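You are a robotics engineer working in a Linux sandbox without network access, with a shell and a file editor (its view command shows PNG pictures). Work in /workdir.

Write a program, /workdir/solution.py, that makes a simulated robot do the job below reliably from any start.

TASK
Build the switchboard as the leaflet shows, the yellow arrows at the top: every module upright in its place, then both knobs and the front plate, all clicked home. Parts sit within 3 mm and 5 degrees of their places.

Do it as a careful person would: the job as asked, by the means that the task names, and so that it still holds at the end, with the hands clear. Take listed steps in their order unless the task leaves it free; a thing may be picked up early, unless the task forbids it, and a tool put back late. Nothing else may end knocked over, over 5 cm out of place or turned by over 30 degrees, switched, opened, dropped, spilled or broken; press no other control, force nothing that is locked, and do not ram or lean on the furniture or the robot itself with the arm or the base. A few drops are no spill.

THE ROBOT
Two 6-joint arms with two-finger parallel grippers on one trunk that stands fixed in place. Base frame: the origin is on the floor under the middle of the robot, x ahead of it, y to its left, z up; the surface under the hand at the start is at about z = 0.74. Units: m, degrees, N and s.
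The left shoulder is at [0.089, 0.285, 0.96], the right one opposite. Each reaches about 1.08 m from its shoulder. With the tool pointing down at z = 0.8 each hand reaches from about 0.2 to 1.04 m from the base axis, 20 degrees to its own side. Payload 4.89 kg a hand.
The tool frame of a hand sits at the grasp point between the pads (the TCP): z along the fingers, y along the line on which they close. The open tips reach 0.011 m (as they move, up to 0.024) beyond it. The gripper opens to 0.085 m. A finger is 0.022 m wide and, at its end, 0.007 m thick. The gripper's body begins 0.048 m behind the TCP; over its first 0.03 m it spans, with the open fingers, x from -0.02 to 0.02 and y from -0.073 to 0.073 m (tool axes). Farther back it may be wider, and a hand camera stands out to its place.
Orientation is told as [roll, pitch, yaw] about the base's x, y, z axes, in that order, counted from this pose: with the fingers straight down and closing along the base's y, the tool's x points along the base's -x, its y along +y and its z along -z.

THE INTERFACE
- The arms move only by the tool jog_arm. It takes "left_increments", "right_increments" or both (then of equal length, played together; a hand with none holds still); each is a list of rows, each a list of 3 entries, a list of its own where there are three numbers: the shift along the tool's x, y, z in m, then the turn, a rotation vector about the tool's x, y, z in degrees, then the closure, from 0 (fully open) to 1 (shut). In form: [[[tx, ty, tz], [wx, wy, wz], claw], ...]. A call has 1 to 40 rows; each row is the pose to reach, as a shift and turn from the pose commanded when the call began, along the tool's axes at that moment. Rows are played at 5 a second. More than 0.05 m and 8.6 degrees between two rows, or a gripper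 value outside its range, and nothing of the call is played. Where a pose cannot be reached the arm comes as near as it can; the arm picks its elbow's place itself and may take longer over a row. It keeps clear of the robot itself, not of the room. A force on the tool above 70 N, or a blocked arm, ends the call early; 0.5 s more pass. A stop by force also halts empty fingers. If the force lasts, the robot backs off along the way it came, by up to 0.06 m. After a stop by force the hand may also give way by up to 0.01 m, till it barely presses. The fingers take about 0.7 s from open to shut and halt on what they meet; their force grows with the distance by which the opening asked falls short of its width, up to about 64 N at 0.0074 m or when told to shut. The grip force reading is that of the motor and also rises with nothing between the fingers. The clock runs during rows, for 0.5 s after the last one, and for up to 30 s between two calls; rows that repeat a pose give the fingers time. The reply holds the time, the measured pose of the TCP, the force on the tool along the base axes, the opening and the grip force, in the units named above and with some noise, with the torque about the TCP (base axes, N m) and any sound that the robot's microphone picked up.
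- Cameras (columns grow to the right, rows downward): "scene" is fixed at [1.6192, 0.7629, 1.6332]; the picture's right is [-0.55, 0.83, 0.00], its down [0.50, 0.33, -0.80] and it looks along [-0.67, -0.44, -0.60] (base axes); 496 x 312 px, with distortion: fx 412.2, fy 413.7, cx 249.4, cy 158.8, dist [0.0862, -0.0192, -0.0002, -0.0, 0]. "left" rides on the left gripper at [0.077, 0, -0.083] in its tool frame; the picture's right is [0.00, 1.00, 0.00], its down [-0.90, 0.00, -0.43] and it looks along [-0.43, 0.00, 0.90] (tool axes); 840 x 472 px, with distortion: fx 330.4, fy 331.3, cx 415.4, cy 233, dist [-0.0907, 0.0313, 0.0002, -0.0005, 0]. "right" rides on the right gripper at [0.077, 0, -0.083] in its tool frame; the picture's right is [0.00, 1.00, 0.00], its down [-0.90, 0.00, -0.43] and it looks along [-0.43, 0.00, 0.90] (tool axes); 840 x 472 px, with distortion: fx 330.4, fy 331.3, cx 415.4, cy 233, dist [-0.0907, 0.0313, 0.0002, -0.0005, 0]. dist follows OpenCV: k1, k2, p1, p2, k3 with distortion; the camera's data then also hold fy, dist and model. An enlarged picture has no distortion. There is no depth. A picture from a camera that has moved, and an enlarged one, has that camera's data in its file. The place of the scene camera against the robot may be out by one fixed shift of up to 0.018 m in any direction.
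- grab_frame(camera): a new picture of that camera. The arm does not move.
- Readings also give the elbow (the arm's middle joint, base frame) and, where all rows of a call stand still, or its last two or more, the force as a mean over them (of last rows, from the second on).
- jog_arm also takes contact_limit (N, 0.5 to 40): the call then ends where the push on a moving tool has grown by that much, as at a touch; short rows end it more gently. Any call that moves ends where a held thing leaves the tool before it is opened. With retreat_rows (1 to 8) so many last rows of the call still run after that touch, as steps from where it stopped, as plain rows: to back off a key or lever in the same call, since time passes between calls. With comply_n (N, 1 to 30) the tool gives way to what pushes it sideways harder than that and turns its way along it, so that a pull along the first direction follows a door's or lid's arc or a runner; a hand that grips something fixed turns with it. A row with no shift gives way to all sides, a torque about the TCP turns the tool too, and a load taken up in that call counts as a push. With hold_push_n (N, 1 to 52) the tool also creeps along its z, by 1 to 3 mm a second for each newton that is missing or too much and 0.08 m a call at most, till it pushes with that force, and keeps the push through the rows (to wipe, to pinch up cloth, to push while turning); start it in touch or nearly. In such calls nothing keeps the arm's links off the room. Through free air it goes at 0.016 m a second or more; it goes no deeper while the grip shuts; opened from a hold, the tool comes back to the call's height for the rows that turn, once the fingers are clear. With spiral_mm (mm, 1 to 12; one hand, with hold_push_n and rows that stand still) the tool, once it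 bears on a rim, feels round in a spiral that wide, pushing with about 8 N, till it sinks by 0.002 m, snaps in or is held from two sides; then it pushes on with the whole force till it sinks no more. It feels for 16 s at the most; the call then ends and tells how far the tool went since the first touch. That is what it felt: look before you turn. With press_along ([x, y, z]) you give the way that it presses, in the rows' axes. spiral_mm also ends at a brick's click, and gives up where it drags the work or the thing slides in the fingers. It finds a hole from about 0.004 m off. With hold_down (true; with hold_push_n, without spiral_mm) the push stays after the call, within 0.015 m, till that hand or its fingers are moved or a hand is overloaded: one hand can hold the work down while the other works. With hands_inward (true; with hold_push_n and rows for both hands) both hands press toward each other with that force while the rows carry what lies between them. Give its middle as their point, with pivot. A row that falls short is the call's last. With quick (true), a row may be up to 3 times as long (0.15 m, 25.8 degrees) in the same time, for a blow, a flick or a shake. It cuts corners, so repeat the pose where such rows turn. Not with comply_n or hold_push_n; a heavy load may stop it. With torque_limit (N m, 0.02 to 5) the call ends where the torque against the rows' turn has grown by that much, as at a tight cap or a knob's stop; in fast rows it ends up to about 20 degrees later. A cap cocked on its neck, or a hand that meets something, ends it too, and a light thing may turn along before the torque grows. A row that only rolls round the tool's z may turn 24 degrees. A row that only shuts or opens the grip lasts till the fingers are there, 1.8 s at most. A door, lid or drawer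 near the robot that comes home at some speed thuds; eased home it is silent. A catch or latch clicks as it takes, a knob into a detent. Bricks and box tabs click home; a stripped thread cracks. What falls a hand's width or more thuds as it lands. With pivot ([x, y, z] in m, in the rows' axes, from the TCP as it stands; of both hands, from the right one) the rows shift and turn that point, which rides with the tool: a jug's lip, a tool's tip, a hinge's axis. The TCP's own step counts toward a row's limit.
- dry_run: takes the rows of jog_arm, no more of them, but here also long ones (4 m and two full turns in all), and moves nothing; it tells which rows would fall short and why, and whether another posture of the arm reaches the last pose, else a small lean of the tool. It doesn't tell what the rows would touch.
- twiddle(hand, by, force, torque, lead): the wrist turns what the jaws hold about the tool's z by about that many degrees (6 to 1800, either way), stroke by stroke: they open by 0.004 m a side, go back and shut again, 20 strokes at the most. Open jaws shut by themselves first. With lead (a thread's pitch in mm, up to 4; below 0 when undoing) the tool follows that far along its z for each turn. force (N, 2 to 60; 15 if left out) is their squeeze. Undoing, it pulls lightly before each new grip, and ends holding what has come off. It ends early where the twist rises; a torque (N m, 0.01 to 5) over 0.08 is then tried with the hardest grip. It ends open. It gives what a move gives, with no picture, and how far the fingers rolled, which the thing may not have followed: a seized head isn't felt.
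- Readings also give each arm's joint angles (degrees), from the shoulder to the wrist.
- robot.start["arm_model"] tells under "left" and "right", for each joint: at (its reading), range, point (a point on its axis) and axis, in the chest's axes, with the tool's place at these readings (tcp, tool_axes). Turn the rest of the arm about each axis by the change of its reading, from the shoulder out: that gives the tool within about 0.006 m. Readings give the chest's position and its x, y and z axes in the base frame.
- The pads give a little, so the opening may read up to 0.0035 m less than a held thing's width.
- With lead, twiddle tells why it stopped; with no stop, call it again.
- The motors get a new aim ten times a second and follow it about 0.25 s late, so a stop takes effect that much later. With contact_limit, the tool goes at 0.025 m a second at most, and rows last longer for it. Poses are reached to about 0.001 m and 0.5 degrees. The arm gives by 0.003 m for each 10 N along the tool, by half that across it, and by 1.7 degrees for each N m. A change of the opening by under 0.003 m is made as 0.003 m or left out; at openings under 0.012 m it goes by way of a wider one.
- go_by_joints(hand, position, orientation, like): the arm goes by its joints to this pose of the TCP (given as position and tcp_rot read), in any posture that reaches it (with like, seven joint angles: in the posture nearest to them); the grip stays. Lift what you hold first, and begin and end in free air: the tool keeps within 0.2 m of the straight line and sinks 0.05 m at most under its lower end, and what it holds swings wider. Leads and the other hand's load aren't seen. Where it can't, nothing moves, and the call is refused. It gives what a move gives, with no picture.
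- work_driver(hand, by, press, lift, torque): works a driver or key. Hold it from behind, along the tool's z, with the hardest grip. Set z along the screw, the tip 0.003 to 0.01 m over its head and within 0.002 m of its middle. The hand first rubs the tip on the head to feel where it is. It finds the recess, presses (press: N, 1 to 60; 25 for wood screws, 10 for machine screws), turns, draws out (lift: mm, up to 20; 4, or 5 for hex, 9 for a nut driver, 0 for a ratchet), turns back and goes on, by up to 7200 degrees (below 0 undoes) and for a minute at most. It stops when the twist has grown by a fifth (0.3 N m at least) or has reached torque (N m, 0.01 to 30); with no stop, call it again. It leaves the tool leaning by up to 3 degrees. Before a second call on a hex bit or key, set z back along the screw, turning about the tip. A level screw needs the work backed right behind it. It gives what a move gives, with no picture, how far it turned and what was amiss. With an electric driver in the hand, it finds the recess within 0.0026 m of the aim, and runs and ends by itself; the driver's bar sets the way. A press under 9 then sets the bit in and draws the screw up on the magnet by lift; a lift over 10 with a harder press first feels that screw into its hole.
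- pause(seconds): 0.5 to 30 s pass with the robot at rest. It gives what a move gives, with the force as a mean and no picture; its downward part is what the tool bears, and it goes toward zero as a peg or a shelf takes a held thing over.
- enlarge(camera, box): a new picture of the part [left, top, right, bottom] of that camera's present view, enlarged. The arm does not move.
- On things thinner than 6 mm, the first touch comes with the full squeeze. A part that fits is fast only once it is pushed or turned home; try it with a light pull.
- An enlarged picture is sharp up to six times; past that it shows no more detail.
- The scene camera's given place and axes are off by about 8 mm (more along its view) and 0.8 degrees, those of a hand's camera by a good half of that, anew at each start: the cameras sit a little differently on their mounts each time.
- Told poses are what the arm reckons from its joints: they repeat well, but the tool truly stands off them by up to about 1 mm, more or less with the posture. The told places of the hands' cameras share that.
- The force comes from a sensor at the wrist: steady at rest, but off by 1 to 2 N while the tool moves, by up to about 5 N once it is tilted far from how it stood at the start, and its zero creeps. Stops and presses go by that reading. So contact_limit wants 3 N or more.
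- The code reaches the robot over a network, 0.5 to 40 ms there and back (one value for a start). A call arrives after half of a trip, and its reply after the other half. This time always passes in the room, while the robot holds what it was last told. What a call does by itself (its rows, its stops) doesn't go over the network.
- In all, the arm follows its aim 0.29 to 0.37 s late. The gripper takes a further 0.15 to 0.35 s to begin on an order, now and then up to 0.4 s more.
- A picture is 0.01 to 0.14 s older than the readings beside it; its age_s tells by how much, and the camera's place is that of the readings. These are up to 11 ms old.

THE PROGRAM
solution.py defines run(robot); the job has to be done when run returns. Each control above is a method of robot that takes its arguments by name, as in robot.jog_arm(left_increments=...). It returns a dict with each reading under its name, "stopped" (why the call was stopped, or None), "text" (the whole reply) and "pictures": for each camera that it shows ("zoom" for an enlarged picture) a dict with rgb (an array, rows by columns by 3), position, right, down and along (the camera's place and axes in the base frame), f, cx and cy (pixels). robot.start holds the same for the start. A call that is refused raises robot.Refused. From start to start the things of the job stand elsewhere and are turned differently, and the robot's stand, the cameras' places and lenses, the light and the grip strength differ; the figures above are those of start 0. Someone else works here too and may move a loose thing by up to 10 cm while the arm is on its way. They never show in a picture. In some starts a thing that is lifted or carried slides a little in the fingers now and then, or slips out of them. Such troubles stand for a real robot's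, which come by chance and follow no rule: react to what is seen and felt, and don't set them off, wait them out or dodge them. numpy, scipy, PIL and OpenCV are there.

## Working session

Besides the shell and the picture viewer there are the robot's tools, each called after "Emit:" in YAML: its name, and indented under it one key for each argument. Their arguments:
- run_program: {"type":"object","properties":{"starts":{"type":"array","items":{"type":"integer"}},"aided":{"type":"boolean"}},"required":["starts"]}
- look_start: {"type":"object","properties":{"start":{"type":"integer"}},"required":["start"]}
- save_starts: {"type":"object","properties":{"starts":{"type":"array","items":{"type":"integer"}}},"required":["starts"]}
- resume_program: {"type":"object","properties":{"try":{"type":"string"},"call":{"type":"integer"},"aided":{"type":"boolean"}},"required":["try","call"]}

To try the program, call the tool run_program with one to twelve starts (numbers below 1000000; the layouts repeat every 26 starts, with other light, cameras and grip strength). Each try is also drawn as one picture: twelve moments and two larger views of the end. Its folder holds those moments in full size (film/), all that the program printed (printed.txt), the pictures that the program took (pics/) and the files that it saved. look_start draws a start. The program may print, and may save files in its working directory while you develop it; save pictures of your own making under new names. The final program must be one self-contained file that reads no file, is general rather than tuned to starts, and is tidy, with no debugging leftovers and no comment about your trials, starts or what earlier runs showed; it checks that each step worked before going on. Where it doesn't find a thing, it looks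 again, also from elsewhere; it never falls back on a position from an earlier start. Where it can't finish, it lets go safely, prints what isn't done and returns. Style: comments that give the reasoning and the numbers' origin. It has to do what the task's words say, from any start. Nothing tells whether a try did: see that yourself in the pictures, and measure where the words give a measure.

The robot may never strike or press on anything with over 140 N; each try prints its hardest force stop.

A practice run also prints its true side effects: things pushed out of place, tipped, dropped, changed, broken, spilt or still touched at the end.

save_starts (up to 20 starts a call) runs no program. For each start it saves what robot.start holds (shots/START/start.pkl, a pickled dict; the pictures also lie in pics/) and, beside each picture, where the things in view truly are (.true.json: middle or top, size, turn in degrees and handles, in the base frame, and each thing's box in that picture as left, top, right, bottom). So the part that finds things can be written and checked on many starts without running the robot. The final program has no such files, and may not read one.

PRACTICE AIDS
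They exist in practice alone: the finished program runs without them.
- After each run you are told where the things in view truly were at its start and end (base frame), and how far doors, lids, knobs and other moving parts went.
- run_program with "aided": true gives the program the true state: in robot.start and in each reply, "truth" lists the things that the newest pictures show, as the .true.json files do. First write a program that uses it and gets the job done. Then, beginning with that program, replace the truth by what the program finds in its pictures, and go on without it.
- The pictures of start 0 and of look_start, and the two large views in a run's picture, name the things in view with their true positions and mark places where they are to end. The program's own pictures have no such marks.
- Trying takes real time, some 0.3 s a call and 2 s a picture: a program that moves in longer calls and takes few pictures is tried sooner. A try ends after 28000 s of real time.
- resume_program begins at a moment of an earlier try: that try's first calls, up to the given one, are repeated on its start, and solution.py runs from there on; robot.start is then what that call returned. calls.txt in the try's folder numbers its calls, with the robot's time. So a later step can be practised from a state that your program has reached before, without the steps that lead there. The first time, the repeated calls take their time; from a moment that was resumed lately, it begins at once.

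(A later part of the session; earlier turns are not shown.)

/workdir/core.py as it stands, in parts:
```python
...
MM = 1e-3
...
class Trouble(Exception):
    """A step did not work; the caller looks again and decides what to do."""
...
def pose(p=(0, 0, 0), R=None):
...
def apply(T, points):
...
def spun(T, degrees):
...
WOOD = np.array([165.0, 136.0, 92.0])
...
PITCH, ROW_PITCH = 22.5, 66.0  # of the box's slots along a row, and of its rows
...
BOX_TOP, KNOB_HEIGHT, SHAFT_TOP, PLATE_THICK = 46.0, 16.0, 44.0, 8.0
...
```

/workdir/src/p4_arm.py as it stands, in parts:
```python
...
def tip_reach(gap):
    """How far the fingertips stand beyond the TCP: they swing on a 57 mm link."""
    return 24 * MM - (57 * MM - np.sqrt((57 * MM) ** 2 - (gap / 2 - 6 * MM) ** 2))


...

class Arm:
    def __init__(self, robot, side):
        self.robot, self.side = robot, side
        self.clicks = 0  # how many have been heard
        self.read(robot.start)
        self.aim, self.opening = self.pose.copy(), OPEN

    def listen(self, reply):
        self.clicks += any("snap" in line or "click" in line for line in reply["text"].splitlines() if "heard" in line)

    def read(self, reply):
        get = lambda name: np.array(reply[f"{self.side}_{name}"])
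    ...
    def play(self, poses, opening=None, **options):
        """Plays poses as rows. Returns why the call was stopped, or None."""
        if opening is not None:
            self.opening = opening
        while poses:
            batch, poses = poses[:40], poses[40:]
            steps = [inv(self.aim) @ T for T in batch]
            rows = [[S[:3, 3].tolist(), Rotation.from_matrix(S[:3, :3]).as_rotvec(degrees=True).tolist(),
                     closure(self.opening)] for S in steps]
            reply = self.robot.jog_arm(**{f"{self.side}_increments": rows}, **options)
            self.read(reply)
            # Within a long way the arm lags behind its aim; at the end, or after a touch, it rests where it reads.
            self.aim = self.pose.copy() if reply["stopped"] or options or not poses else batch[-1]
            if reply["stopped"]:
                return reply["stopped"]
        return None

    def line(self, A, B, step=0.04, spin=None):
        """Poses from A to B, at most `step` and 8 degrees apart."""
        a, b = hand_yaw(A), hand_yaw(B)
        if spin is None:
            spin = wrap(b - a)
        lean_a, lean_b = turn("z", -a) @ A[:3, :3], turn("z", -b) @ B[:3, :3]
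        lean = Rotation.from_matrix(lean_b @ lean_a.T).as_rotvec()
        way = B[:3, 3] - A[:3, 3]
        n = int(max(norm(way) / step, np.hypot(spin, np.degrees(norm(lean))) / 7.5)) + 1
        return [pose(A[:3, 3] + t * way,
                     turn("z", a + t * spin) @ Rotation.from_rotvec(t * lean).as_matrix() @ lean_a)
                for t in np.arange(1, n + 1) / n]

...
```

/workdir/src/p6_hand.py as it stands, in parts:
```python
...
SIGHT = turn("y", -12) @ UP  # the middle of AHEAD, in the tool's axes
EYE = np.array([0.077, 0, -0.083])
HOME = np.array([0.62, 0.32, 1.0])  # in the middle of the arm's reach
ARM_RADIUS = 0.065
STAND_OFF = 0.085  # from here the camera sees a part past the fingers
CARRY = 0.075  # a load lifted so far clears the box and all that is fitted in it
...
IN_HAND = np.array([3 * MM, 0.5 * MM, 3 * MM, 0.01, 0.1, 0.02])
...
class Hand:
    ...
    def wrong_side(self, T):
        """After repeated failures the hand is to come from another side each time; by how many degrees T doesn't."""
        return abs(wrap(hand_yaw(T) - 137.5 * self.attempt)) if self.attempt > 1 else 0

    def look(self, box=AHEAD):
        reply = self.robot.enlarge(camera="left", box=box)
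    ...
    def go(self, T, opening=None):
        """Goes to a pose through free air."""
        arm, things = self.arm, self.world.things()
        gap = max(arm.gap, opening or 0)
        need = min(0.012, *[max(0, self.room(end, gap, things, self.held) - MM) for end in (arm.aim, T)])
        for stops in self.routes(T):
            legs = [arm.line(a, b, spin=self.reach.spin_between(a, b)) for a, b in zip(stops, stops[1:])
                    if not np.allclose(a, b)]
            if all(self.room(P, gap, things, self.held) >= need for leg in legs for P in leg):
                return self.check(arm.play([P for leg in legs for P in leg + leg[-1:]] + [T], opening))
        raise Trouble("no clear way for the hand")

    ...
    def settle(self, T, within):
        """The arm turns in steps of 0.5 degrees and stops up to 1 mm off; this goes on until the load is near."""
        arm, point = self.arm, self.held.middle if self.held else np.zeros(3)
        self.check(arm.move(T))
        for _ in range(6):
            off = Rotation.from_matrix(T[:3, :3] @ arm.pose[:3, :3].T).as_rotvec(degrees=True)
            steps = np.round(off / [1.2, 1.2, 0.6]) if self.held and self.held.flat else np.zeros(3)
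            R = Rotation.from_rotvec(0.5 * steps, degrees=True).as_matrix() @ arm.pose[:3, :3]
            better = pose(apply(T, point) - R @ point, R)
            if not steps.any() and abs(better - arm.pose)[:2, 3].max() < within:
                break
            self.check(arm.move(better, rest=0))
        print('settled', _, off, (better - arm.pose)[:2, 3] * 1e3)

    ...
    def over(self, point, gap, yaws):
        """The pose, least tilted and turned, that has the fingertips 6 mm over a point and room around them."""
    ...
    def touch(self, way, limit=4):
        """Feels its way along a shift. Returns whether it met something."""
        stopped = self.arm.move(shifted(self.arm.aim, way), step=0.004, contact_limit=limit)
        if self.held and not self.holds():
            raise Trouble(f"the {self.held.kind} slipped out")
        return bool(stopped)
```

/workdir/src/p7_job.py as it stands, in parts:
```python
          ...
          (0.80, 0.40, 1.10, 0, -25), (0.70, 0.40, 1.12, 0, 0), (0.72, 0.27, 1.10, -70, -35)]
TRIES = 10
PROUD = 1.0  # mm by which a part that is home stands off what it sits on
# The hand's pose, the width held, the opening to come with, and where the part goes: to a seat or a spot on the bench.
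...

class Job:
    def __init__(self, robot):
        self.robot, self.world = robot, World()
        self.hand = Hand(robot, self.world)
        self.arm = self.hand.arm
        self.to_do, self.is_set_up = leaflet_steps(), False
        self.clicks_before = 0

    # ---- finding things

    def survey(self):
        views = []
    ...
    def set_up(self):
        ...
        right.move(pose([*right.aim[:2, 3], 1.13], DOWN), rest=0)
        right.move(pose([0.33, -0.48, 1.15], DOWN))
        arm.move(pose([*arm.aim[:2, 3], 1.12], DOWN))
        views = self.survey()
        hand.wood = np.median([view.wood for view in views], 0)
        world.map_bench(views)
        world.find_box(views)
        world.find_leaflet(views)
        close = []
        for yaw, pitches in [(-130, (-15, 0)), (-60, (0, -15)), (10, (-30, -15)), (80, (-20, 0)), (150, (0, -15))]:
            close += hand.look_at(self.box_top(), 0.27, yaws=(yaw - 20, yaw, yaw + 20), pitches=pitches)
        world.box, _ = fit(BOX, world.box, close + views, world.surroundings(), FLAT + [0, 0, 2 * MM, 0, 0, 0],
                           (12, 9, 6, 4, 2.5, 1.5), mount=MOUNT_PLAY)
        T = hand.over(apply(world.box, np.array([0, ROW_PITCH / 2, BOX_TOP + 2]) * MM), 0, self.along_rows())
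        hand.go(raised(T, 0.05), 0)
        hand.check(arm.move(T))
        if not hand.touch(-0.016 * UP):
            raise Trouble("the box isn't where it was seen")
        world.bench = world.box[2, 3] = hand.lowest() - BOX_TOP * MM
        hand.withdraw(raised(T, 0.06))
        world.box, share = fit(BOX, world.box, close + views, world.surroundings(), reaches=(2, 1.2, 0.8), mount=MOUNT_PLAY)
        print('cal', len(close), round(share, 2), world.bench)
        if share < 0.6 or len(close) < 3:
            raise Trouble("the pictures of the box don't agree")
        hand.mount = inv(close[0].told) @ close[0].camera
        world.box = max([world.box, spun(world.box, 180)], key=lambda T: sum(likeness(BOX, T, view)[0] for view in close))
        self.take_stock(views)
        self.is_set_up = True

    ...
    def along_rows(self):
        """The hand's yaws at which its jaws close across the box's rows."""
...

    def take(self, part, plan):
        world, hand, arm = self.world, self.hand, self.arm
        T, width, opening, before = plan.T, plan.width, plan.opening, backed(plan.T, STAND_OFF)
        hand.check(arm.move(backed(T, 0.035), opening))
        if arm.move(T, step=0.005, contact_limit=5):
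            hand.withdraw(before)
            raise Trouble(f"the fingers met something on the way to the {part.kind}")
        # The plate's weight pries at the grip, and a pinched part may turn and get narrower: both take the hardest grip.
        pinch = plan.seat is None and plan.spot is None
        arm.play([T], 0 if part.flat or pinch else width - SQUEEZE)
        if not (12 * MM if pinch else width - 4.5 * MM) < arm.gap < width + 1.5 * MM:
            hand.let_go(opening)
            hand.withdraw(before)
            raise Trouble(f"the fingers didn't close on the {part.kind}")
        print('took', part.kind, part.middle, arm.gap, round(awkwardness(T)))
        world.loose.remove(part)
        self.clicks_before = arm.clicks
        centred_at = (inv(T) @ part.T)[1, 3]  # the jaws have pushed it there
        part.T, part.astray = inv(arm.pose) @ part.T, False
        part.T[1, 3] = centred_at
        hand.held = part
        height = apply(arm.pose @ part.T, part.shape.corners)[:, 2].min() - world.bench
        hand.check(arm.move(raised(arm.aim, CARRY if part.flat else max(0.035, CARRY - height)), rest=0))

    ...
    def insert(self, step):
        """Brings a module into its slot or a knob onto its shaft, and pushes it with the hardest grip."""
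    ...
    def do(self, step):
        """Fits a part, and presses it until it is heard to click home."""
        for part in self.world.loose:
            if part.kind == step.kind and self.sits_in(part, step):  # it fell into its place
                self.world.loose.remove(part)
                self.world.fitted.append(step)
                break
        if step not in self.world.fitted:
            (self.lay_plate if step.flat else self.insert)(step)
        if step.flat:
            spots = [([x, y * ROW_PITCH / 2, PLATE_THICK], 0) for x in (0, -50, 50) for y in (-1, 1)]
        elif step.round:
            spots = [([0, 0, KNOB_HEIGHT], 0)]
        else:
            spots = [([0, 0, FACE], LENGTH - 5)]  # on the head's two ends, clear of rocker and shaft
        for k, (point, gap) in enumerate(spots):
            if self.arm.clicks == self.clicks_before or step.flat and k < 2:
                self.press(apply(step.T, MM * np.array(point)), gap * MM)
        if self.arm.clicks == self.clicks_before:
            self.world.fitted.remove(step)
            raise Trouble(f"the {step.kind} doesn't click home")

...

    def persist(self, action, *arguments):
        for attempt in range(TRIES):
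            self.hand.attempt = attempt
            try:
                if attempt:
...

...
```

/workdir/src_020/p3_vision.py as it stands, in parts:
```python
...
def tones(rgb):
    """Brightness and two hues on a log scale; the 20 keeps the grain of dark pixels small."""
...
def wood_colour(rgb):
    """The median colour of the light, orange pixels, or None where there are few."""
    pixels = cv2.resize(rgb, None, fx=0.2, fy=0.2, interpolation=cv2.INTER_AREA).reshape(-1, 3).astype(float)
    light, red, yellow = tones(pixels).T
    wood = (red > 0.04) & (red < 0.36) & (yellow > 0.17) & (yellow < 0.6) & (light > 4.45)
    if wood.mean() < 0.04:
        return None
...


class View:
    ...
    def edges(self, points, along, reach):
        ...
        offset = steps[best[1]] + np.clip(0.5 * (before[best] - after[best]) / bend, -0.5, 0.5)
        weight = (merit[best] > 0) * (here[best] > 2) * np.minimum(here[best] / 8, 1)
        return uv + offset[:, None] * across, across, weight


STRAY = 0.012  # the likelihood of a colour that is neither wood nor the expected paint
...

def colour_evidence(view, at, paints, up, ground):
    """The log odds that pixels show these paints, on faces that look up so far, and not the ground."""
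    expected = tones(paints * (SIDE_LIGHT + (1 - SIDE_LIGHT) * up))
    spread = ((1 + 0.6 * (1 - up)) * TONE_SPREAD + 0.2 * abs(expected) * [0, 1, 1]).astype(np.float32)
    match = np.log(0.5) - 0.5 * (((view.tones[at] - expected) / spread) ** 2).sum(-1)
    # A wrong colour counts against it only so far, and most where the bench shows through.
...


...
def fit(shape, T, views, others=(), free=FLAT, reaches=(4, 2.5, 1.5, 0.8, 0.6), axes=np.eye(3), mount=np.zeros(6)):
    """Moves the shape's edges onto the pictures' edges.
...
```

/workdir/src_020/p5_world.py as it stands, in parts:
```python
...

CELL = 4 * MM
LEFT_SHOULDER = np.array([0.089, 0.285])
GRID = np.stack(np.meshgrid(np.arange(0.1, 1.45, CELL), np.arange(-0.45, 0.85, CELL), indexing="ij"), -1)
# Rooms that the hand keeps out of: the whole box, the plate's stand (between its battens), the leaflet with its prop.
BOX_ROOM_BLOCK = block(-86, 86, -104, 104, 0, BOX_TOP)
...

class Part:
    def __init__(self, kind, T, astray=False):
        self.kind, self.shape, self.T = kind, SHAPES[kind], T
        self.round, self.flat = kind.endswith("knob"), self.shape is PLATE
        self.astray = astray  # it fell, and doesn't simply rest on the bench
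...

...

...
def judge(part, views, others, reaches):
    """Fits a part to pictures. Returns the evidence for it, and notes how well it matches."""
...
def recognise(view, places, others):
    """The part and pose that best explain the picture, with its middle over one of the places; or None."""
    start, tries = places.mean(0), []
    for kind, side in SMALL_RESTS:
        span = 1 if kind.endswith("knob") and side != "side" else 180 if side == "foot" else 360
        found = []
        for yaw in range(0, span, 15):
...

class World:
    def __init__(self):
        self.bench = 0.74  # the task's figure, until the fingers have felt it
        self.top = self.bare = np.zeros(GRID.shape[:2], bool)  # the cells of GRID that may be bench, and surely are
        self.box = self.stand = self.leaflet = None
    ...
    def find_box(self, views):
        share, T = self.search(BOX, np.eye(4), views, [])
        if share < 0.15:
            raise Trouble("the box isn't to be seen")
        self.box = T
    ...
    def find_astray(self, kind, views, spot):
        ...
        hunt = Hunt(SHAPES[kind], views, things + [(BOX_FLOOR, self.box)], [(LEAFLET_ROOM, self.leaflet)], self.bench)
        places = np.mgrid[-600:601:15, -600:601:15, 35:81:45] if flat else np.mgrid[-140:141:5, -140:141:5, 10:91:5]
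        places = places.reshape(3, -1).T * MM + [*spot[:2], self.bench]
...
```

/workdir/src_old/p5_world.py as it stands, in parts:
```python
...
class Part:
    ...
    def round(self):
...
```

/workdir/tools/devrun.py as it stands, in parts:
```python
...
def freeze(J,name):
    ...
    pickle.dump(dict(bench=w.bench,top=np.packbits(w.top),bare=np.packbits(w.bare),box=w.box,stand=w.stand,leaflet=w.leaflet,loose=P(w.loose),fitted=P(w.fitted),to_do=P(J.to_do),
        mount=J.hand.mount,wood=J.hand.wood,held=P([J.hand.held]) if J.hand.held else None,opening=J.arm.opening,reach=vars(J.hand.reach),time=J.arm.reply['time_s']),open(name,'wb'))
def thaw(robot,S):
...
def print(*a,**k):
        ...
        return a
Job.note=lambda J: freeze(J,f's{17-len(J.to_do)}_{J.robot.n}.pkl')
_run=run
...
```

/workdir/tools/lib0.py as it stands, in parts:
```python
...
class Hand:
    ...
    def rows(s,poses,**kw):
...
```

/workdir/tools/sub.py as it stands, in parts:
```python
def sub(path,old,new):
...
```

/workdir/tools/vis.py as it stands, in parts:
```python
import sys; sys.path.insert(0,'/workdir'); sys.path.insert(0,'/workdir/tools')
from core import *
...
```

```bash
cd /workdir; cat > /tmp/e2.py <<'EOF'
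import sys; sys.path.insert(0,'/workdir/tools')
from sub import sub
# ---- vision
sub('p3_vision.py','''    """The median colour of the light, orange pixels, or None where there are few."""''',
'''    """The median colour of the light, orange pixels, or None where there are few.

    Each camera has its own brightness and colour cast, so the bench serves as a colour chart. The ranges are
    the tones of WOOD (0.17 and 0.33), with room for any such cast.
    """''')
sub('p3_vision.py','''        weight = (merit[best] > 0) * (here[best] > 2) * np.minimum(here[best] / 8, 1)''',
'''        weight = (merit[best] > 0) * (here[best] > 2) * np.minimum(here[best] / 8, 1)  # a slope under 2 is grain''')
sub('p3_vision.py','''def colour_evidence(view, at, paints, up, ground):
    """The log odds that pixels show these paints, on faces that look up so far, and not the ground."""''',
'''def colour_evidence(view, at, paints, up, ground):
    """The log odds that pixels show these paints, on faces that look up so far, and not the ground.

    The right colour, where it is like nothing around, gives log(0.5 / STRAY) = 3.7; bare wood gives -6.3.
    """''')
# ---- arm
sub('p4_arm.py','''    """How far the fingertips stand beyond the TCP: they swing on a 57 mm link."""''',
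'''    """How far the fingertips stand beyond the TCP. They swing on a 57 mm link, from the task's 24 mm to its 11 mm."""''')
sub('p4_arm.py','''class Arm:
    def __init__''','''class Arm:
    """Turns poses in the base frame into jog_arm's rows, and keeps the newest readings."""

    def __init__''')
sub('p4_arm.py','''        """Plays poses as rows. Returns why''','''        """Plays poses as rows, 40 to a call. Returns why''')
sub('p4_arm.py','''        """Poses from A to B, at most `step` and 8 degrees apart."""''','''        """Poses from A to B, at most `step` and 7.5 degrees apart (a row may have 0.05 m and 8.6 degrees)."""''')
# ---- world
sub('p5_world.py','''CELL = 4 * MM
LEFT_SHOULDER = np.array([0.089, 0.285])
GRID''','''CELL = 4 * MM
LEFT_SHOULDER = np.array([0.089, 0.285])  # the task's figure
# A map of all in front of the robot that the left hand can reach, with a rim for things that stand farther off.
GRID''')
sub('p5_world.py','''class Part:
    def __init__''','''class Part:
    """A module, a knob or the plate, with its pose."""

    def __init__''')
sub('p5_world.py','''    """The part and pose that best explain the picture, with its middle over one of the places; or None."""''',
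'''    """The part and pose that best explain the picture, with its middle over one of the places; or None.

    Colours rank every kind, side and turn cheaply, and only the best 16 are fitted. To count, a part needs a quarter
    of the most colour evidence that can be had, and nearly half of its edges: dark ones get lost in its shadow.
    """''')
sub('p5_world.py','''class World:
    def __init__''','''class World:
    """What is known of the bench and the things on it."""

    def __init__''')
sub('p5_world.py','''        if share < 0.15:
            raise Trouble("the box isn't to be seen")''','''        if share < 0.15:  # few edges agree before the camera is tuned; close pictures check the box afterwards
            raise Trouble("the box isn't to be seen")''')
sub('p5_world.py','''        places = np.mgrid[-600''','''        # Where its middle may be: from the bench up to the top of the fitted modules.
        places = np.mgrid[-600''')
# ---- hand
sub('p6_hand.py','''EYE = np.array([0.077, 0, -0.083])
''','''EYE = np.array([0.077, 0, -0.083])  # the task's figure for the camera's place
''')
sub('p6_hand.py','''ARM_RADIUS = 0.065
''','''ARM_RADIUS = 0.065  # the wrist's links, with some room
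''')
sub('p6_hand.py','''        """After repeated failures the hand is to come from another side each time; by how many degrees T doesn't."""''',
'''        """After repeated failures the hand is to come from another side each time; by how many degrees T doesn't.

        Steps of the golden angle never lead to the same side twice.
        """''')
sub('p6_hand.py','''        need = min(0.012,''','''        # It keeps 12 mm off everything, or as far as the way's two ends do.
        need = min(0.012,''')
sub('p6_hand.py','''            steps = np.round(off / [1.2, 1.2, 0.6]) if''','''            # Only the plate is so long that half a degree matters: 1 mm at its ends.
            steps = np.round(off / [1.2, 1.2, 0.6]) if''')
sub('p6_hand.py','''        """Feels its way along a shift. Returns whether it met something."""''','''        """Feels its way along a shift, with a limit (N) just over the sensor's error. Returns whether it met something."""''')
# ---- job
sub('p7_job.py','''TRIES = 10
''','''TRIES = 10  # for one step; each begins with a new look, from other sides
''')
sub('p7_job.py','''class Job:
    def __init__''','''class Job:
    """Plans and carries out the steps, and checks each."""

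    def __init__''')
sub('p7_job.py','''        self.clicks_before = 0
''','''        self.clicks_before = 0  # how many had been heard when the present part was taken
''')
sub('p7_job.py','''        close = []
''','''        close = []  # pictures from all round tell the camera's error apart from the box's place
''')
sub('p7_job.py','''        T = hand.over(apply(world.box, np.array([0, ROW_PITCH / 2, BOX_TOP + 2]) * MM), 0, self.along_rows())
''','''        # Pictures tell heights least well, so the fingertips feel the top of one of the box's bars.
        T = hand.over(apply(world.box, np.array([0, ROW_PITCH / 2, BOX_TOP + 2]) * MM), 0, self.along_rows())
''')
sub('p7_job.py','''        world.box = max([world.box, spun(world.box, 180)], key''','''        # Its edges are the same both ways round; the yellow label with the arrows tells which end is the top.
        world.box = max([world.box, spun(world.box, 180)], key''')
sub('p7_job.py','''    def take(self, part, plan):
''','''    def take(self, part, plan):
        """Closes on a part, checks its width, and lifts it."""
''')
sub('p7_job.py','''        if not (12 * MM if pinch else width - 4.5 * MM) < arm.gap''','''        # The pads give, so the opening may read up to 3.5 mm under the width.
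        if not (12 * MM if pinch else width - 4.5 * MM) < arm.gap''')
sub('p7_job.py','''        if step.flat:
            spots = [([x, y''','''        if step.flat:  # on both dividers in any case, and then nearer to their ends
            spots = [([x, y''')
sub('p7_job.py','''    def persist(self, action, *arguments):
''','''    def persist(self, action, *arguments):
        """Repeats an action until it goes without trouble."""
''')
EOF
python3 /tmp/e2.py
cat > tools/build.sh <<'EOF'
#!/bin/bash
# with arguments: development build (keeps the single-quoted debug prints); without: the final file
cd /workdir; cat src/p*.py > core.py
if [ -n "$1" ]; then cat core.py "$@" > solution.py; else grep -v "^ *print('" core.py > solution.py; fi
EOF
python3 - <<'EOF'
s=open('/workdir/tools/devrun.py').read()
s=s.replace(",time=J.arm.reply['time_s'])",")")
s=s.replace("Job.note=lambda J: freeze(J,f's{17-len(J.to_do)}_{J.robot.n}.pkl')","""_persist=Job.persist
def persist(J,action,*a):
    if J.is_set_up: freeze(J,f's{17-len(J.to_do)}_{J.robot.n}.pkl')
    return _persist(J,action,*a)
Job.persist=persist
_build=Job.build
def build(J):
    try: _build(J)
    except Trouble: raise
    except Exception:
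        print(traceback.format_exc()); raise
Job.build=build""")
open('/workdir/tools/devrun.py','w').write(s)
EOF
tools/build.sh; python3 -m pyflakes solution.py 2>&1 | head; awk '{ if (length($0)>125) print FILENAME": "FNR": "length($0) }' solution.py | wc -l; awk '{ if (length($0)>130) print FNR": "length($0)": "$0 }' solution.py; grep -n "print(" solution.py; python3 -c "
import solution as s, numpy as np
print(s.tones(s.WOOD), np.log(0.5/s.STRAY), np.log(0.15*s.STRAY)-np.log(1+s.STRAY), s.tip_reach(0.085), s.tip_reach(0.012))"
python3 - <<'EOF'
import re,ast,collections
s=open('/workdir/solution.py').read()
t=ast.parse(s)
names=collections.Counter(re.findall(r'[A-Za-z_]\w*',re.sub(r'#.*','',s)))
defs=set()
for n in ast.walk(t):
    if isinstance(n,(ast.FunctionDef,ast.ClassDef)): defs.add(n.name)
    if isinstance(n,ast.Name) and isinstance(n.ctx,ast.Store): defs.add(n.id)
    if isinstance(n,ast.Attribute) and isinstance(n.ctx,ast.Store): defs.add(n.attr)
    if isinstance(n,ast.arg): defs.add(n.arg)
    if isinstance(n,ast.alias): defs.add(n.asname or n.name)
print([d for d in defs if names[d]<2])
EOF
```

```text
python3.13: No module named pyflakes
6
1008: 131:             return max([(judge(part, hunt.views, things, (8, 5) * flat + (4, 3, 2, 1.2, 0.8)), part) for part in parts], key=first)
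1139: 131:             T, share = fit(load.shape, view.tool @ guess @ load.T, [view], (), IN_HAND, (4, 2.5, 1.5, 0.8, 0.5), view.tool[:3, :3])
1876:                print(f"Trouble: {trouble}")
1903:        print("The switchboard is built.")
1905:        print(f"Not done ({error}):", ", ".join(step.kind for step in job.to_do))
[4.996237   0.1704998  0.33135748] 3.7297014486341915 -6.331897184945292 0.010780703511935483 0.024
['run']
```

```bash
cd /workdir; cat > /tmp/e3.py <<'EOF'
import sys; sys.path.insert(0,'/workdir/tools')
from sub import sub
sub('p5_world.py','''            return max([(judge(part, hunt.views, things, (8, 5) * flat + (4, 3, 2, 1.2, 0.8)), part) for part in parts], key=first)''',
'''            reaches = (8, 5) * flat + (4, 3, 2, 1.2, 0.8)
            return max([(judge(part, hunt.views, things, reaches), part) for part in parts], key=first)''')
sub('p6_hand.py','''            T, share = fit(load.shape, view.tool @ guess @ load.T, [view], (), IN_HAND, (4, 2.5, 1.5, 0.8, 0.5), view.tool[:3, :3])''',
'''            T, share = fit(load.shape, view.tool @ guess @ load.T, [view], free=IN_HAND,
                           reaches=(4, 2.5, 1.5, 0.8, 0.5), axes=view.tool[:3, :3])''')
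EOF
python3 /tmp/e3.py; tools/build.sh tools/devrun.py tools/drops.py; python3 -c "import solution"
```

```text
(no output)
```

Emit:
run_program:
  starts: [38,39,40,41,42,43,44,45]
  aided: true

```text
start 38: the program ran to its end; ended at 1503 s after 758 calls; force stops 0; side effects: none; picture: runs/021_start38/film.png
truly, at the start (base frame, m): switchboard box middle [0.873, 0.249, 0.763], turned 179.0 degrees; two-way switch middle [0.561, 0.273, 0.758], turned 169.0 degrees; light switch middle [0.726, 0.303, 0.751], turned 152.0 degrees; light switch middle [0.499, 0.081, 0.751], turned 172.0 degrees; light switch middle [0.741, 0.012, 0.751], turned -83.0 degrees; bell push middle [0.347, 0.057, 0.751], turned -28.0 degrees; two-way switch middle [0.415, 0.15, 0.751], turned 70.0 degrees; fan regulator middle [0.849, 0.068, 0.762], turned 166.0 degrees; light switch middle [0.675, 0.025, 0.758], turned -169.0 degrees; light switch middle [0.53, 0.182, 0.758], turned 156.0 degrees; light dimmer middle [0.756, 0.088, 0.762], turned 68.0 degrees; five-pin insert middle [0.622, 0.138, 0.756], turned 172.0 degrees; power switch middle [0.44, 0.241, 0.758], turned 166.0 degrees; phone charger insert middle [0.862, 0.002, 0.75], turned 82.0 degrees; five-pin insert middle [0.482, -0.074, 0.756], turned -44.0 degrees; white fan knob middle [1.008, 0.289, 0.748], turned 70.0 degrees
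truly, at the end (base frame, m): switchboard box middle [0.883, 0.249, 0.763], turned 180.0 degrees; two-way switch middle [0.939, 0.183, 0.783], turned 179.0 degrees; light switch middle [0.895, 0.249, 0.783], turned 180.0 degrees; light switch middle [0.872, 0.183, 0.783], turned 179.0 degrees; light switch middle [0.872, 0.249, 0.783], turned 180.0 degrees; bell push middle [0.849, 0.183, 0.783], turned 179.0 degrees; two-way switch middle [0.827, 0.184, 0.783], turned 180.0 degrees; fan regulator middle [0.928, 0.249, 0.787], turned 180.0 degrees; light switch middle [0.894, 0.183, 0.783], turned 180.0 degrees; light switch middle [0.917, 0.183, 0.783], turned 180.0 degrees; light dimmer middle [0.838, 0.249, 0.787], turned 180.0 degrees; five-pin insert middle [0.839, 0.315, 0.781], turned 180.0 degrees; power switch middle [0.895, 0.315, 0.783], turned 180.0 degrees; phone charger insert middle [0.873, 0.315, 0.781], turned 180.0 degrees; five-pin insert middle [0.929, 0.315, 0.781], turned 180.0 degrees; white fan knob middle [0.928, 0.249, 0.806], turned 132.0 degrees

start 39: the program ran to its end; ended at 1105 s after 599 calls; force stops 0; side effects: none; picture: runs/021_start39/film.png
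truly, at the start (base frame, m): switchboard box middle [0.8, 0.051, 0.763], turned 180.0 degrees; two-way switch middle [0.658, 0.213, 0.751], turned -175.0 degrees; light switch middle [0.638, 0.307, 0.751], turned -82.0 degrees; light switch middle [0.583, 0.218, 0.758], turned 177.0 degrees; light switch middle [0.655, 0.028, 0.751], turned -110.0 degrees; bell push middle [0.516, 0.181, 0.751], turned -149.0 degrees; two-way switch middle [0.543, -0.004, 0.758], turned -169.0 degrees; fan regulator middle [0.911, 0.292, 0.762], turned 73.0 degrees; light switch middle [0.515, 0.106, 0.751], turned -73.0 degrees; light switch middle [0.514, 0.278, 0.758], turned 149.0 degrees; light dimmer middle [0.596, 0.149, 0.762], turned 172.0 degrees; five-pin insert middle [0.384, 0.312, 0.756], turned -38.0 degrees; power switch middle [0.398, 0.233, 0.758], turned 154.0 degrees; phone charger insert middle [0.772, 0.205, 0.75], turned -44.0 degrees; five-pin insert middle [0.762, 0.285, 0.756], turned -106.0 degrees; white fan knob middle [1.016, 0.307, 0.748], turned 104.0 degrees
truly, at the end (base frame, m): switchboard box middle [0.802, 0.049, 0.763], turned -180.0 degrees; two-way switch middle [0.746, -0.017, 0.783], turned -180.0 degrees; light switch middle [0.791, 0.049, 0.783], turned -180.0 degrees; light switch middle [0.836, -0.016, 0.783], turned -180.0 degrees; light switch middle [0.791, -0.017, 0.783], turned -180.0 degrees; bell push middle [0.769, -0.017, 0.783], turned -180.0 degrees; two-way switch middle [0.859, -0.016, 0.783], turned -180.0 degrees; fan regulator middle [0.847, 0.05, 0.787], turned 180.0 degrees; light switch middle [0.814, 0.05, 0.783], turned -180.0 degrees; light switch middle [0.814, -0.016, 0.783], turned -180.0 degrees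; light dimmer middle [0.757, 0.049, 0.787], turned -180.0 degrees; five-pin insert middle [0.757, 0.115, 0.781], turned 180.0 degrees; power switch middle [0.813, 0.116, 0.783], turned -180.0 degrees; phone charger insert middle [0.791, 0.115, 0.781], turned 180.0 degrees; five-pin insert middle [0.847, 0.116, 0.781], turned -180.0 degrees; white fan knob middle [0.847, 0.05, 0.806], turned 104.0 degrees

start 40: the program ran to its end; ended at 1203 s after 663 calls; force stops 0; side effects: none; picture: runs/021_start40/film.png
truly, at the start (base frame, m): switchboard box middle [0.86, 0.133, 0.763], turned 169.0 degrees; two-way switch middle [0.544, 0.207, 0.758], turned 154.0 degrees; light switch middle [0.703, 0.285, 0.758], turned -173.0 degrees; light switch middle [0.538, 0.122, 0.751], turned 138.0 degrees; light switch middle [0.671, 0.075, 0.751], turned 145.0 degrees; bell push middle [0.628, 0.18, 0.751], turned -26.0 degrees; two-way switch middle [0.414, 0.058, 0.758], turned -155.0 degrees; fan regulator middle [0.892, 0.306, 0.762], turned 176.0 degrees; light switch middle [0.614, 0.053, 0.758], turned 179.0 degrees; light switch middle [0.643, 0.296, 0.758], turned 153.0 degrees; light dimmer middle [0.315, 0.278, 0.762], turned 30.0 degrees; five-pin insert middle [0.502, -0.014, 0.756], turned 107.0 degrees; power switch middle [0.453, 0.207, 0.758], turned 176.0 degrees; phone charger insert middle [0.406, 0.283, 0.75], turned -139.0 degrees; five-pin insert middle [0.599, -0.027, 0.756], turned -65.0 degrees; white fan knob middle [0.964, 0.344, 0.748], turned 174.0 degrees
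truly, at the end (base frame, m): switchboard box middle [0.873, 0.13, 0.763], turned 169.0 degrees; two-way switch middle [0.806, 0.076, 0.783], turned 169.0 degrees; light switch middle [0.872, 0.063, 0.783], turned 170.0 degrees; light switch middle [0.885, 0.128, 0.783], turned 169.0 degrees; light switch middle [0.862, 0.132, 0.783], turned 169.0 degrees; bell push middle [0.828, 0.072, 0.783], turned 169.0 degrees; two-way switch middle [0.917, 0.055, 0.783], turned 169.0 degrees; fan regulator middle [0.918, 0.122, 0.787], turned 169.0 degrees; light switch middle [0.85, 0.067, 0.783], turned 169.0 degrees; light switch middle [0.895, 0.059, 0.783], turned 169.0 degrees; light dimmer middle [0.829, 0.138, 0.787], turned 169.0 degrees; five-pin insert middle [0.93, 0.187, 0.781], turned 169.0 degrees; power switch middle [0.897, 0.193, 0.783], turned 169.0 degrees; phone charger insert middle [0.875, 0.197, 0.781], turned 169.0 degrees; five-pin insert middle [0.841, 0.203, 0.781], turned 169.0 degrees; white fan knob middle [0.918, 0.122, 0.806], turned 161.0 degrees

start 41: the program ran to its end; ended at 1245 s after 667 calls; force stops 0; side effects: none; picture: runs/021_start41/film.png
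truly, at the start (base frame, m): switchboard box middle [0.861, 0.139, 0.763], turned 96.0 degrees; two-way switch middle [0.58, 0.264, 0.758], turned -176.0 degrees; light switch middle [0.616, 0.173, 0.758], turned 158.0 degrees; light switch middle [0.522, 0.115, 0.751], turned 152.0 degrees; light switch middle [0.668, 0.041, 0.751], turned 93.0 degrees; bell push middle [0.298, 0.217, 0.751], turned 24.0 degrees; two-way switch middle [0.514, 0.037, 0.758], turned 170.0 degrees; fan regulator middle [0.311, 0.32, 0.762], turned 100.0 degrees; light switch middle [0.602, 0.074, 0.758], turned 135.0 degrees; light switch middle [0.536, 0.186, 0.758], turned 172.0 degrees; light dimmer middle [0.778, -0.027, 0.762], turned -57.0 degrees; five-pin insert middle [0.439, 0.321, 0.756], turned 157.0 degrees; power switch middle [0.446, 0.225, 0.751], turned -149.0 degrees; phone charger insert middle [0.861, 0.313, 0.75], turned -88.0 degrees; five-pin insert middle [0.323, 0.104, 0.756], turned 145.0 degrees; white fan knob middle [0.938, 0.275, 0.748], turned -57.0 degrees
truly, at the end (base frame, m): switchboard box middle [0.832, 0.15, 0.763], turned 96.0 degrees; two-way switch middle [0.76, 0.199, 0.783], turned 96.0 degrees; light switch middle [0.77, 0.11, 0.783], turned 96.0 degrees; light switch middle [0.831, 0.161, 0.783], turned 96.0 degrees; light switch middle [0.833, 0.139, 0.783], turned 96.0 degrees; bell push middle [0.763, 0.177, 0.783], turned 96.0 degrees; two-way switch middle [0.772, 0.088, 0.783], turned 96.0 degrees; fan regulator middle [0.836, 0.105, 0.787], turned 96.0 degrees; light switch middle [0.767, 0.132, 0.783], turned 96.0 degrees; light switch middle [0.765, 0.155, 0.783], turned 96.0 degrees; light dimmer middle [0.827, 0.195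, 0.787], turned 96.0 degrees; five-pin insert middle [0.902, 0.112, 0.781], turned 96.0 degrees; power switch middle [0.899, 0.146, 0.783], turned 96.0 degrees; phone charger insert middle [0.896, 0.168, 0.781], turned 96.0 degrees; five-pin insert middle [0.893, 0.202, 0.781], turned 96.0 degrees; white fan knob middle [0.836, 0.105, 0.806], turned -48.0 degrees

start 42: the program ran to its end; ended at 1569 s after 814 calls; force stops 0; side effects: none; picture: runs/021_start42/film.png
truly, at the start (base frame, m): switchboard box middle [0.833, 0.212, 0.763], turned 180.0 degrees; two-way switch middle [0.6, 0.374, 0.758], turned 142.0 degrees; light switch middle [0.667, 0.356, 0.751], turned -95.0 degrees; light switch middle [0.559, 0.207, 0.758], turned 169.0 degrees; light switch middle [0.759, 0.059, 0.751], turned -142.0 degrees; bell push middle [0.347, 0.305, 0.751], turned 10.0 degrees; two-way switch middle [0.442, 0.087, 0.758], turned 178.0 degrees; fan regulator middle [0.798, 0.378, 0.762], turned -41.0 degrees; light switch middle [0.618, 0.039, 0.751], turned 173.0 degrees; light switch middle [0.532, 0.295, 0.751], turned 158.0 degrees; light dimmer middle [0.452, 0.013, 0.762], turned -119.0 degrees; five-pin insert middle [0.668, 0.248, 0.756], turned -162.0 degrees; power switch middle [0.437, 0.32, 0.758], turned 146.0 degrees; phone charger insert middle [0.935, 0.053, 0.75], turned 1.0 degrees; five-pin insert middle [0.543, 0.085, 0.756], turned 82.0 degrees; white fan knob middle [0.902, 0.382, 0.748], turned -62.0 degrees
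truly, at the end (base frame, m): switchboard box middle [0.839, 0.211, 0.763], turned 180.0 degrees; two-way switch middle [0.895, 0.145, 0.783], turned 180.0 degrees; light switch middle [0.85, 0.211, 0.783], turned 180.0 degrees; light switch middle [0.828, 0.212, 0.783], turned 180.0 degrees; light switch middle [0.827, 0.146, 0.783], turned 179.0 degrees; bell push middle [0.805, 0.146, 0.783], turned 180.0 degrees; two-way switch middle [0.782, 0.146, 0.783], turned 180.0 degrees; fan regulator middle [0.884, 0.211, 0.787], turned 180.0 degrees; light switch middle [0.85, 0.145, 0.783], turned 180.0 degrees; light switch middle [0.872, 0.145, 0.783], turned 180.0 degrees; light dimmer middle [0.794, 0.212, 0.787], turned 180.0 degrees; five-pin insert middle [0.794, 0.278, 0.781], turned 180.0 degrees; power switch middle [0.851, 0.277, 0.783], turned 180.0 degrees; phone charger insert middle [0.828, 0.278, 0.781], turned 180.0 degrees; five-pin insert middle [0.884, 0.277, 0.781], turned 180.0 degrees; white fan knob middle [0.884, 0.211, 0.806], turned -68.0 degrees

start 43: the program ran to its end; ended at 1366 s after 691 calls; force stops 0; side effects: none; picture: runs/021_start43/film.png
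truly, at the start (base frame, m): switchboard box middle [0.872, 0.323, 0.763], turned 47.0 degrees; two-way switch middle [0.624, 0.165, 0.758], turned -139.0 degrees; light switch middle [0.609, 0.317, 0.758], turned -156.0 degrees; light switch middle [0.619, 0.08, 0.758], turned -107.0 degrees; light switch middle [0.773, 0.193, 0.758], turned -137.0 degrees; bell push middle [0.707, 0.28, 0.751], turned -121.0 degrees; two-way switch middle [0.521, 0.0, 0.751], turned 25.0 degrees; fan regulator middle [0.738, 0.453, 0.762], turned 143.0 degrees; light switch middle [0.733, 0.08, 0.758], turned -144.0 degrees; light switch middle [0.573, 0.237, 0.758], turned -136.0 degrees; light dimmer middle [0.628, 0.389, 0.762], turned 124.0 degrees; five-pin insert middle [0.416, 0.142, 0.756], turned -76.0 degrees; power switch middle [0.541, 0.117, 0.758], turned -109.0 degrees; phone charger insert middle [0.707, 0.179, 0.75], turned 13.0 degrees; five-pin insert middle [0.7, -0.035, 0.756], turned -153.0 degrees; white fan knob middle [0.823, 0.556, 0.748], turned -163.0 degrees
truly, at the end (base frame, m): switchboard box middle [0.875, 0.321, 0.763], turned 47.0 degrees; two-way switch middle [0.788, 0.324, 0.783], turned 47.0 degrees; light switch middle [0.804, 0.341, 0.783], turned 47.0 degrees; light switch middle [0.883, 0.329, 0.783], turned 47.0 degrees; light switch middle [0.834, 0.374, 0.783], turned 47.0 degrees; bell push middle [0.85, 0.39, 0.783], turned 47.0 degrees; two-way switch middle [0.865, 0.407, 0.783], turned 47.0 degrees; fan regulator middle [0.844, 0.288, 0.787], turned 47.0 degrees; light switch middle [0.819, 0.357, 0.783], turned 47.0 degrees; light switch middle [0.867, 0.312, 0.783], turned 47.0 degrees; light dimmer middle [0.906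, 0.354, 0.787], turned 47.0 degrees; five-pin insert middle [0.893, 0.243, 0.781], turned 47.0 degrees; power switch middle [0.916, 0.267, 0.783], turned 47.0 degrees; phone charger insert middle [0.931, 0.284, 0.781], turned 47.0 degrees; five-pin insert middle [0.954, 0.309, 0.781], turned 47.0 degrees; white fan knob middle [0.844, 0.288, 0.806], turned 180.0 degrees

start 44: the program ran to its end; ended at 1069 s after 581 calls; force stops 0; side effects: none; picture: runs/021_start44/film.png
truly, at the start (base frame, m): switchboard box middle [0.841, 0.164, 0.763], turned -162.0 degrees; two-way switch middle [0.67, 0.256, 0.751], turned 172.0 degrees; light switch middle [0.616, 0.31, 0.758], turned 168.0 degrees; light switch middle [0.607, 0.238, 0.758], turned 169.0 degrees; light switch middle [0.66, 0.082, 0.751], turned -120.0 degrees; bell push middle [0.518, 0.049, 0.751], turned 148.0 degrees; two-way switch middle [0.398, 0.215, 0.751], turned 53.0 degrees; fan regulator middle [0.52, -0.029, 0.762], turned -124.0 degrees; light switch middle [0.565, 0.162, 0.758], turned 167.0 degrees; light switch middle [0.564, 0.303, 0.758], turned 161.0 degrees; light dimmer middle [0.67, 0.173, 0.762], turned -92.0 degrees; five-pin insert middle [0.446, 0.357, 0.756], turned -98.0 degrees; power switch middle [0.467, 0.273, 0.758], turned -160.0 degrees; phone charger insert middle [0.395, 0.03, 0.75], turned -172.0 degrees; five-pin insert middle [0.315, 0.236, 0.756], turned -45.0 degrees; white fan knob middle [0.891, 0.324, 0.748], turned -62.0 degrees
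truly, at the end (base frame, m): switchboard box middle [0.85, 0.163, 0.763], turned -162.0 degrees; two-way switch middle [0.818, 0.082, 0.783], turned -162.0 degrees; light switch middle [0.861, 0.166, 0.783], turned -162.0 degrees; light switch middle [0.903, 0.111, 0.783], turned -162.0 degrees; light switch middle [0.84, 0.159, 0.783], turned -162.0 degrees; bell push middle [0.839, 0.089, 0.783], turned -162.0 degrees; two-way switch middle [0.925, 0.118, 0.783], turned -162.0 degrees; fan regulator middle [0.893, 0.177, 0.787], turned -162.0 degrees; light switch middle [0.882, 0.104, 0.783], turned -162.0 degrees; light switch middle [0.86, 0.097, 0.783], turned -162.0 degrees; light dimmer middle [0.808, 0.149, 0.787], turned -162.0 degrees; five-pin insert middle [0.872, 0.24, 0.781], turned -162.0 degrees; power switch middle [0.84, 0.229, 0.783], turned -162.0 degrees; phone charger insert middle [0.819, 0.222, 0.781], turned -162.0 degrees; five-pin insert middle [0.787, 0.211, 0.781], turned -161.0 degrees; white fan knob middle [0.893, 0.177, 0.806], turned -72.0 degrees

start 45: the program ran to its end; ended at 1304 s after 710 calls; force stops 1, the hardest at 70 N; side effects: none; picture: runs/021_start45/film.png
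truly, at the start (base frame, m): switchboard box middle [0.845, 0.045, 0.763], turned -85.0 degrees; two-way switch middle [0.546, 0.219, 0.751], turned 132.0 degrees; light switch middle [0.618, 0.223, 0.758], turned 149.0 degrees; light switch middle [0.488, 0.133, 0.758], turned -167.0 degrees; light switch middle [0.633, 0.059, 0.758], turned -174.0 degrees; bell push middle [0.304, 0.214, 0.751], turned 22.0 degrees; two-way switch middle [0.429, 0.228, 0.758], turned -175.0 degrees; fan regulator middle [0.441, 0.32, 0.762], turned -140.0 degrees; light switch middle [0.549, 0.064, 0.758], turned 137.0 degrees; light switch middle [0.629, 0.318, 0.758], turned 161.0 degrees; light dimmer middle [0.438, -0.018, 0.762], turned 81.0 degrees; five-pin insert middle [0.81, 0.321, 0.756], turned -123.0 degrees; power switch middle [0.48, 0.232, 0.758], turned 175.0 degrees; phone charger insert middle [0.618, 0.125, 0.75], turned 154.0 degrees; five-pin insert middle [0.439, 0.058, 0.756], turned -128.0 degrees; white fan knob middle [0.885, 0.248, 0.748], turned 51.0 degrees
truly, at the end (base frame, m): switchboard box middle [0.826, 0.06, 0.763], turned -86.0 degrees; two-way switch middle [0.896, 0.009, 0.783], turned -86.0 degrees; light switch middle [0.827, 0.049, 0.783], turned -86.0 degrees; light switch middle [0.825, 0.072, 0.783], turned -86.0 degrees; light switch middle [0.893, 0.054, 0.783], turned -86.0 degrees; bell push middle [0.895, 0.031, 0.783], turned -86.0 degrees; two-way switch middle [0.888, 0.121, 0.783], turned -86.0 degrees; fan regulator middle [0.823, 0.105, 0.787], turned -86.0 degrees; light switch middle [0.89, 0.099, 0.783], turned -86.0 degrees; light switch middle [0.891, 0.076, 0.783], turned -86.0 degrees; light dimmer middle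 [0.829, 0.015, 0.787], turned -85.0 degrees; five-pin insert middle [0.757, 0.101, 0.781], turned -86.0 degrees; power switch middle [0.76, 0.067, 0.783], turned -86.0 degrees; phone charger insert middle [0.761, 0.044, 0.781], turned -86.0 degrees; five-pin insert middle [0.764, 0.011, 0.781], turned -86.0 degrees; white fan knob middle [0.823, 0.105, 0.806], turned 58.0 degrees
```

```bash
cd /workdir; python3 tools/rs.py 021 | grep -v "astray\|heard" | cut -c1-120
```

```text
021_start38 t=1503 calls=#758 snaps=15
   #174 7.fan regulator: Trouble: TEST DROP fan regulator
   #291 10.dimmer: Trouble: TEST DROP dimmer
   #343 11.five-pin insert: Trouble: TEST DROP five-pin insert
   #507 14.five-pin insert: Trouble: TEST DROP five-pin insert
   #557 15.white knob: Trouble: TEST DROP white knob
   #621 16.black knob: Trouble: TEST DROP black knob
   #629 16.black knob: Trouble: no way to take the black knob
   #637 16.black knob: Trouble: the black knob isn't where it was
   #679 16.black knob: Trouble: the black knob isn't where it was
   #701 16.black knob: Trouble: no way to take the black knob
   #709 16.black knob: Trouble: the black knob isn't where it was
   #717 16.black knob: Trouble: no way to take the black knob
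   #725 16.black knob: Trouble: no way to take the black knob
   #747 16.black knob: Trouble: the black knob isn't where it was
   #755 16.black knob: Trouble: no way to take the black knob
   #755 16.black knob: Not done (too many tries): black knob, front plate
021_start39 t=1105 calls=#599 snaps=17
   #137 5.bell push: Trouble: TEST DROP bell push
   #156 5.bell push: press at 0.9757219463499209
   #281 11.five-pin insert: Trouble: TEST DROP five-pin insert
   #374 14.five-pin insert: Trouble: TEST DROP five-pin insert
   #481 17.front plate: Trouble: TEST DROP front plate
   #531 17.front plate: Trouble: TEST DROP front plate
   #596 17.front plate: The switchboard is built.
021_start40 t=1203 calls=#663 snaps=17
   #142 7.fan regulator: Trouble: TEST DROP fan regulator
   #170 7.fan regulator: Trouble: no fan regulator is to be seen
   #275 10.dimmer: Trouble: TEST DROP dimmer
   #313 11.five-pin insert: Trouble: TEST DROP five-pin insert
   #405 14.five-pin insert: Trouble: TEST DROP five-pin insert
   #490 17.front plate: Trouble: TEST DROP front plate
   #527 17.front plate: Trouble: TEST DROP front plate
   #578 17.front plate: Trouble: TEST DROP front plate
   #660 17.front plate: The switchboard is built.
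021_start41 t=1245 calls=#667 snaps=17
   #167 7.fan regulator: Trouble: TEST DROP fan regulator
   #368 14.five-pin insert: Trouble: TEST DROP five-pin insert
   #433 16.black knob: Trouble: TEST DROP black knob
   #501 17.front plate: Trouble: TEST DROP front plate
   #551 17.front plate: Trouble: TEST DROP front plate
   #588 17.front plate: Trouble: TEST DROP front plate
   #664 17.front plate: The switchboard is built.
021_start42 t=1569 calls=#814 snaps=17
   #56 2.light switch: Trouble: TEST DROP light switch
   #241 7.fan regulator: Trouble: TEST DROP fan regulator
   #312 8.light switch: Trouble: the light switch isn't where it was
   #403 10.dimmer: Trouble: TEST DROP dimmer
   #453 11.five-pin insert: Trouble: TEST DROP five-pin insert
   #532 13.charger: Trouble: TEST DROP charger
   #611 16.black knob: Trouble: TEST DROP black knob
   #649 17.front plate: Trouble: TEST DROP front plate
   #702 17.front plate: Trouble: TEST DROP front plate
   #733 17.front plate: Trouble: TEST DROP front plate
   #811 17.front plate: The switchboard is built.
021_start43 t=1366 calls=#691 snaps=17
   #166 7.fan regulator: Trouble: TEST DROP fan regulator
   #204 8.light switch: Trouble: TEST DROP light switch
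   #270 10.dimmer: Trouble: TEST DROP dimmer
   #298 10.dimmer: Trouble: no dimmer is to be seen
   #354 11.five-pin insert: Trouble: TEST DROP five-pin insert
   #521 17.front plate: Trouble: TEST DROP front plate
   #574 17.front plate: Trouble: TEST DROP front plate
   #605 17.front plate: Trouble: TEST DROP front plate
   #688 17.front plate: The switchboard is built.
021_start44 t=1069 calls=#581 snaps=17
   #205 8.light switch: press at 1.4012914346996295
   #244 10.dimmer: Trouble: TEST DROP dimmer
   #263 10.dimmer: press at 1.4352414360217434
   #275 11.five-pin insert: Trouble: TEST DROP five-pin insert
   #401 17.front plate: Trouble: TEST DROP front plate
   #452 17.front plate: Trouble: TEST DROP front plate
   #503 17.front plate: Trouble: TEST DROP front plate
   #578 17.front plate: The switchboard is built.
021_start45 t=1304 calls=#710 snaps=17
   #85 3.light switch: press at 1.3504828564390656
   #107 4.light switch: Trouble: TEST DROP light switch
   #194 5.bell push: press at 1.425252065124387
   #233 7.fan regulator: Trouble: TEST DROP fan regulator
   #263 7.fan regulator: Trouble: the fan regulator isn't where it was
   #271 7.fan regulator: Trouble: the fan regulator isn't where it was
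   #355 10.dimmer: Trouble: TEST DROP dimmer
   #374 10.dimmer: press at 1.2595479416695408
   #385 11.five-pin insert: Trouble: TEST DROP five-pin insert
   #484 15.white knob: Trouble: TEST DROP white knob
   #556 16.black knob: Trouble: no clear way for the hand
   #576 16.black knob: Trouble: no clear way for the hand
   #626 17.front plate: Trouble: TEST DROP front plate
   #663 17.front plate: Trouble: TEST DROP front plate
   #707 17.front plate: The switchboard is built.
```

```bash
cd /workdir; cat tools/lg.sh; tools/lg.sh 021_start38 618 712 | cut -c1-190 | grep -v "^  #" | head -50; echo; grep -n "force\|stopped" runs/021_start45/log.txt | grep -v "contact_limit" | cut -c1-330 | head
```

```text
#!/bin/bash
# lg.sh run from to [all]
awk -v n=$2 -v m=$3 -v all=$4 '/^  #/{k=substr($1,2)+0} k>=n && k<=m && (all || !/^  #/){print (/^  #/?"":k " ") $0}' /workdir/runs/$1/log.txt | grep -v "settled\|^[0-9]* stock" | cut -c1-${W:-150}
621 Trouble: TEST DROP black knob
627 box [0.92 0.97] [ 0.4719 -0.313 ] -0.06
627 recover True []
629 Trouble: no way to take the black knob
635 box [0.89 0.89] [ 0.3615 -0.2015] 0.03
635 recover True []
637 Trouble: the black knob isn't where it was
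643 box [0.96 0.93] [-0.2754  0.1749] 0.04
651 astray black knob [1.0495 0.3615 0.8306] [1.0909 0.3975 0.8239] [-0.013   0.9966 -0.0816] 0.42 0.39 -507
651 astray black knob [1.0645 0.3715 0.8206] [1.089  0.396  0.8299] [ 0.0023  0.9965 -0.0839] 0.44 0.41 -393
651 astray black knob [1.0295 0.3615 0.8306] [1.0383 0.4021 0.8498] [ 0.7972  0.4701 -0.3787] 0.32 0.2 -1748
651 astray black knob [1.0745 0.3565 0.8306] [1.0915 0.3996 0.8205] [-0.3638  0.8419 -0.3987] 0.47 0.22 -1058
651 recover True ['black knob']
665 plate 24.5 0.9120198265179678 [1.0854 0.1306 0.7651]
673 astray black knob [0.9785 0.2146 0.7806] [0.992  0.2224 0.749 ] [-0.7561  0.0128 -0.6543] -1.25 1.0 -64
673 astray black knob [0.9735 0.1946 0.7856] [0.9994 0.2038 0.7514] [-0.9744  0.2161  0.0617] 0.86 0.54 100
673 astray black knob [0.9935 0.2196 0.7606] [0.9984 0.2229 0.7566] [ 0.966  -0.0164 -0.258 ] 1.07 0.42 156
673 astray black knob [0.9635 0.2096 0.7956] [0.9937 0.2107 0.7471] [-0.748  -0.0051 -0.6637] -1.03 1.0 5
677 astray black knob [0.9706 0.2556 0.8006] [0.9767 0.2763 0.762 ] [-0.4096  0.7402 -0.5333] 1.76 0.71 447
679 seen black knob 0.0 -0.43419070448054387
679 Trouble: the black knob isn't where it was
685 box [0.91 0.98] [-0.0631 -0.0343] -0.04
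685 recover True []
699 plate 24.5 0.9166666666666666 [1.0851 0.1307 0.7651]
701 Trouble: no way to take the black knob
707 box [0.91 0.97] [0.1502 0.2025] 0.06
707 recover True []
709 Trouble: the black knob isn't where it was

115:  #87 179.6 3 [-0.017   0.0008 -0.0433]  [0.914, 0.0593, 0.8377] [0.0, -19.4, -85.2] F [0.6, 0.6, 0.1] [-0.06, 0.1, -0.02] 0.0384 0.1 stopped in row 3 (left hand): the held thing left the tool; the commanded pose is now the measured one
262:  #196 372.0 3 [-0.008   0.0009 -0.0456]  [0.884, 0.0265, 0.8373] [-0.1, -10.3, -86.2] F [0.2, 0.3, 0.8] [-0.01, 0.03, -0.01] 0.0422 0.1 stopped in row 3 (left hand): the held thing left the tool; the commanded pose is now the measured one
505:  #375 717.0 9 [-0.  0.  0.] {'hold_push_n': 50} [0.8242, 0.0164, 0.8193] [0.3, 0.0, 94.0] F [0.3, 0.1, 0.7] [-0.01, 0.05, -0.01] 0.0435 0.5 heard: snap stops so far: 1, the hardest at 70 N stopped in row 8 (left hand): the force on the tool passed its limit at 70 N (the readings are from after the stop); the commanded pose 
```

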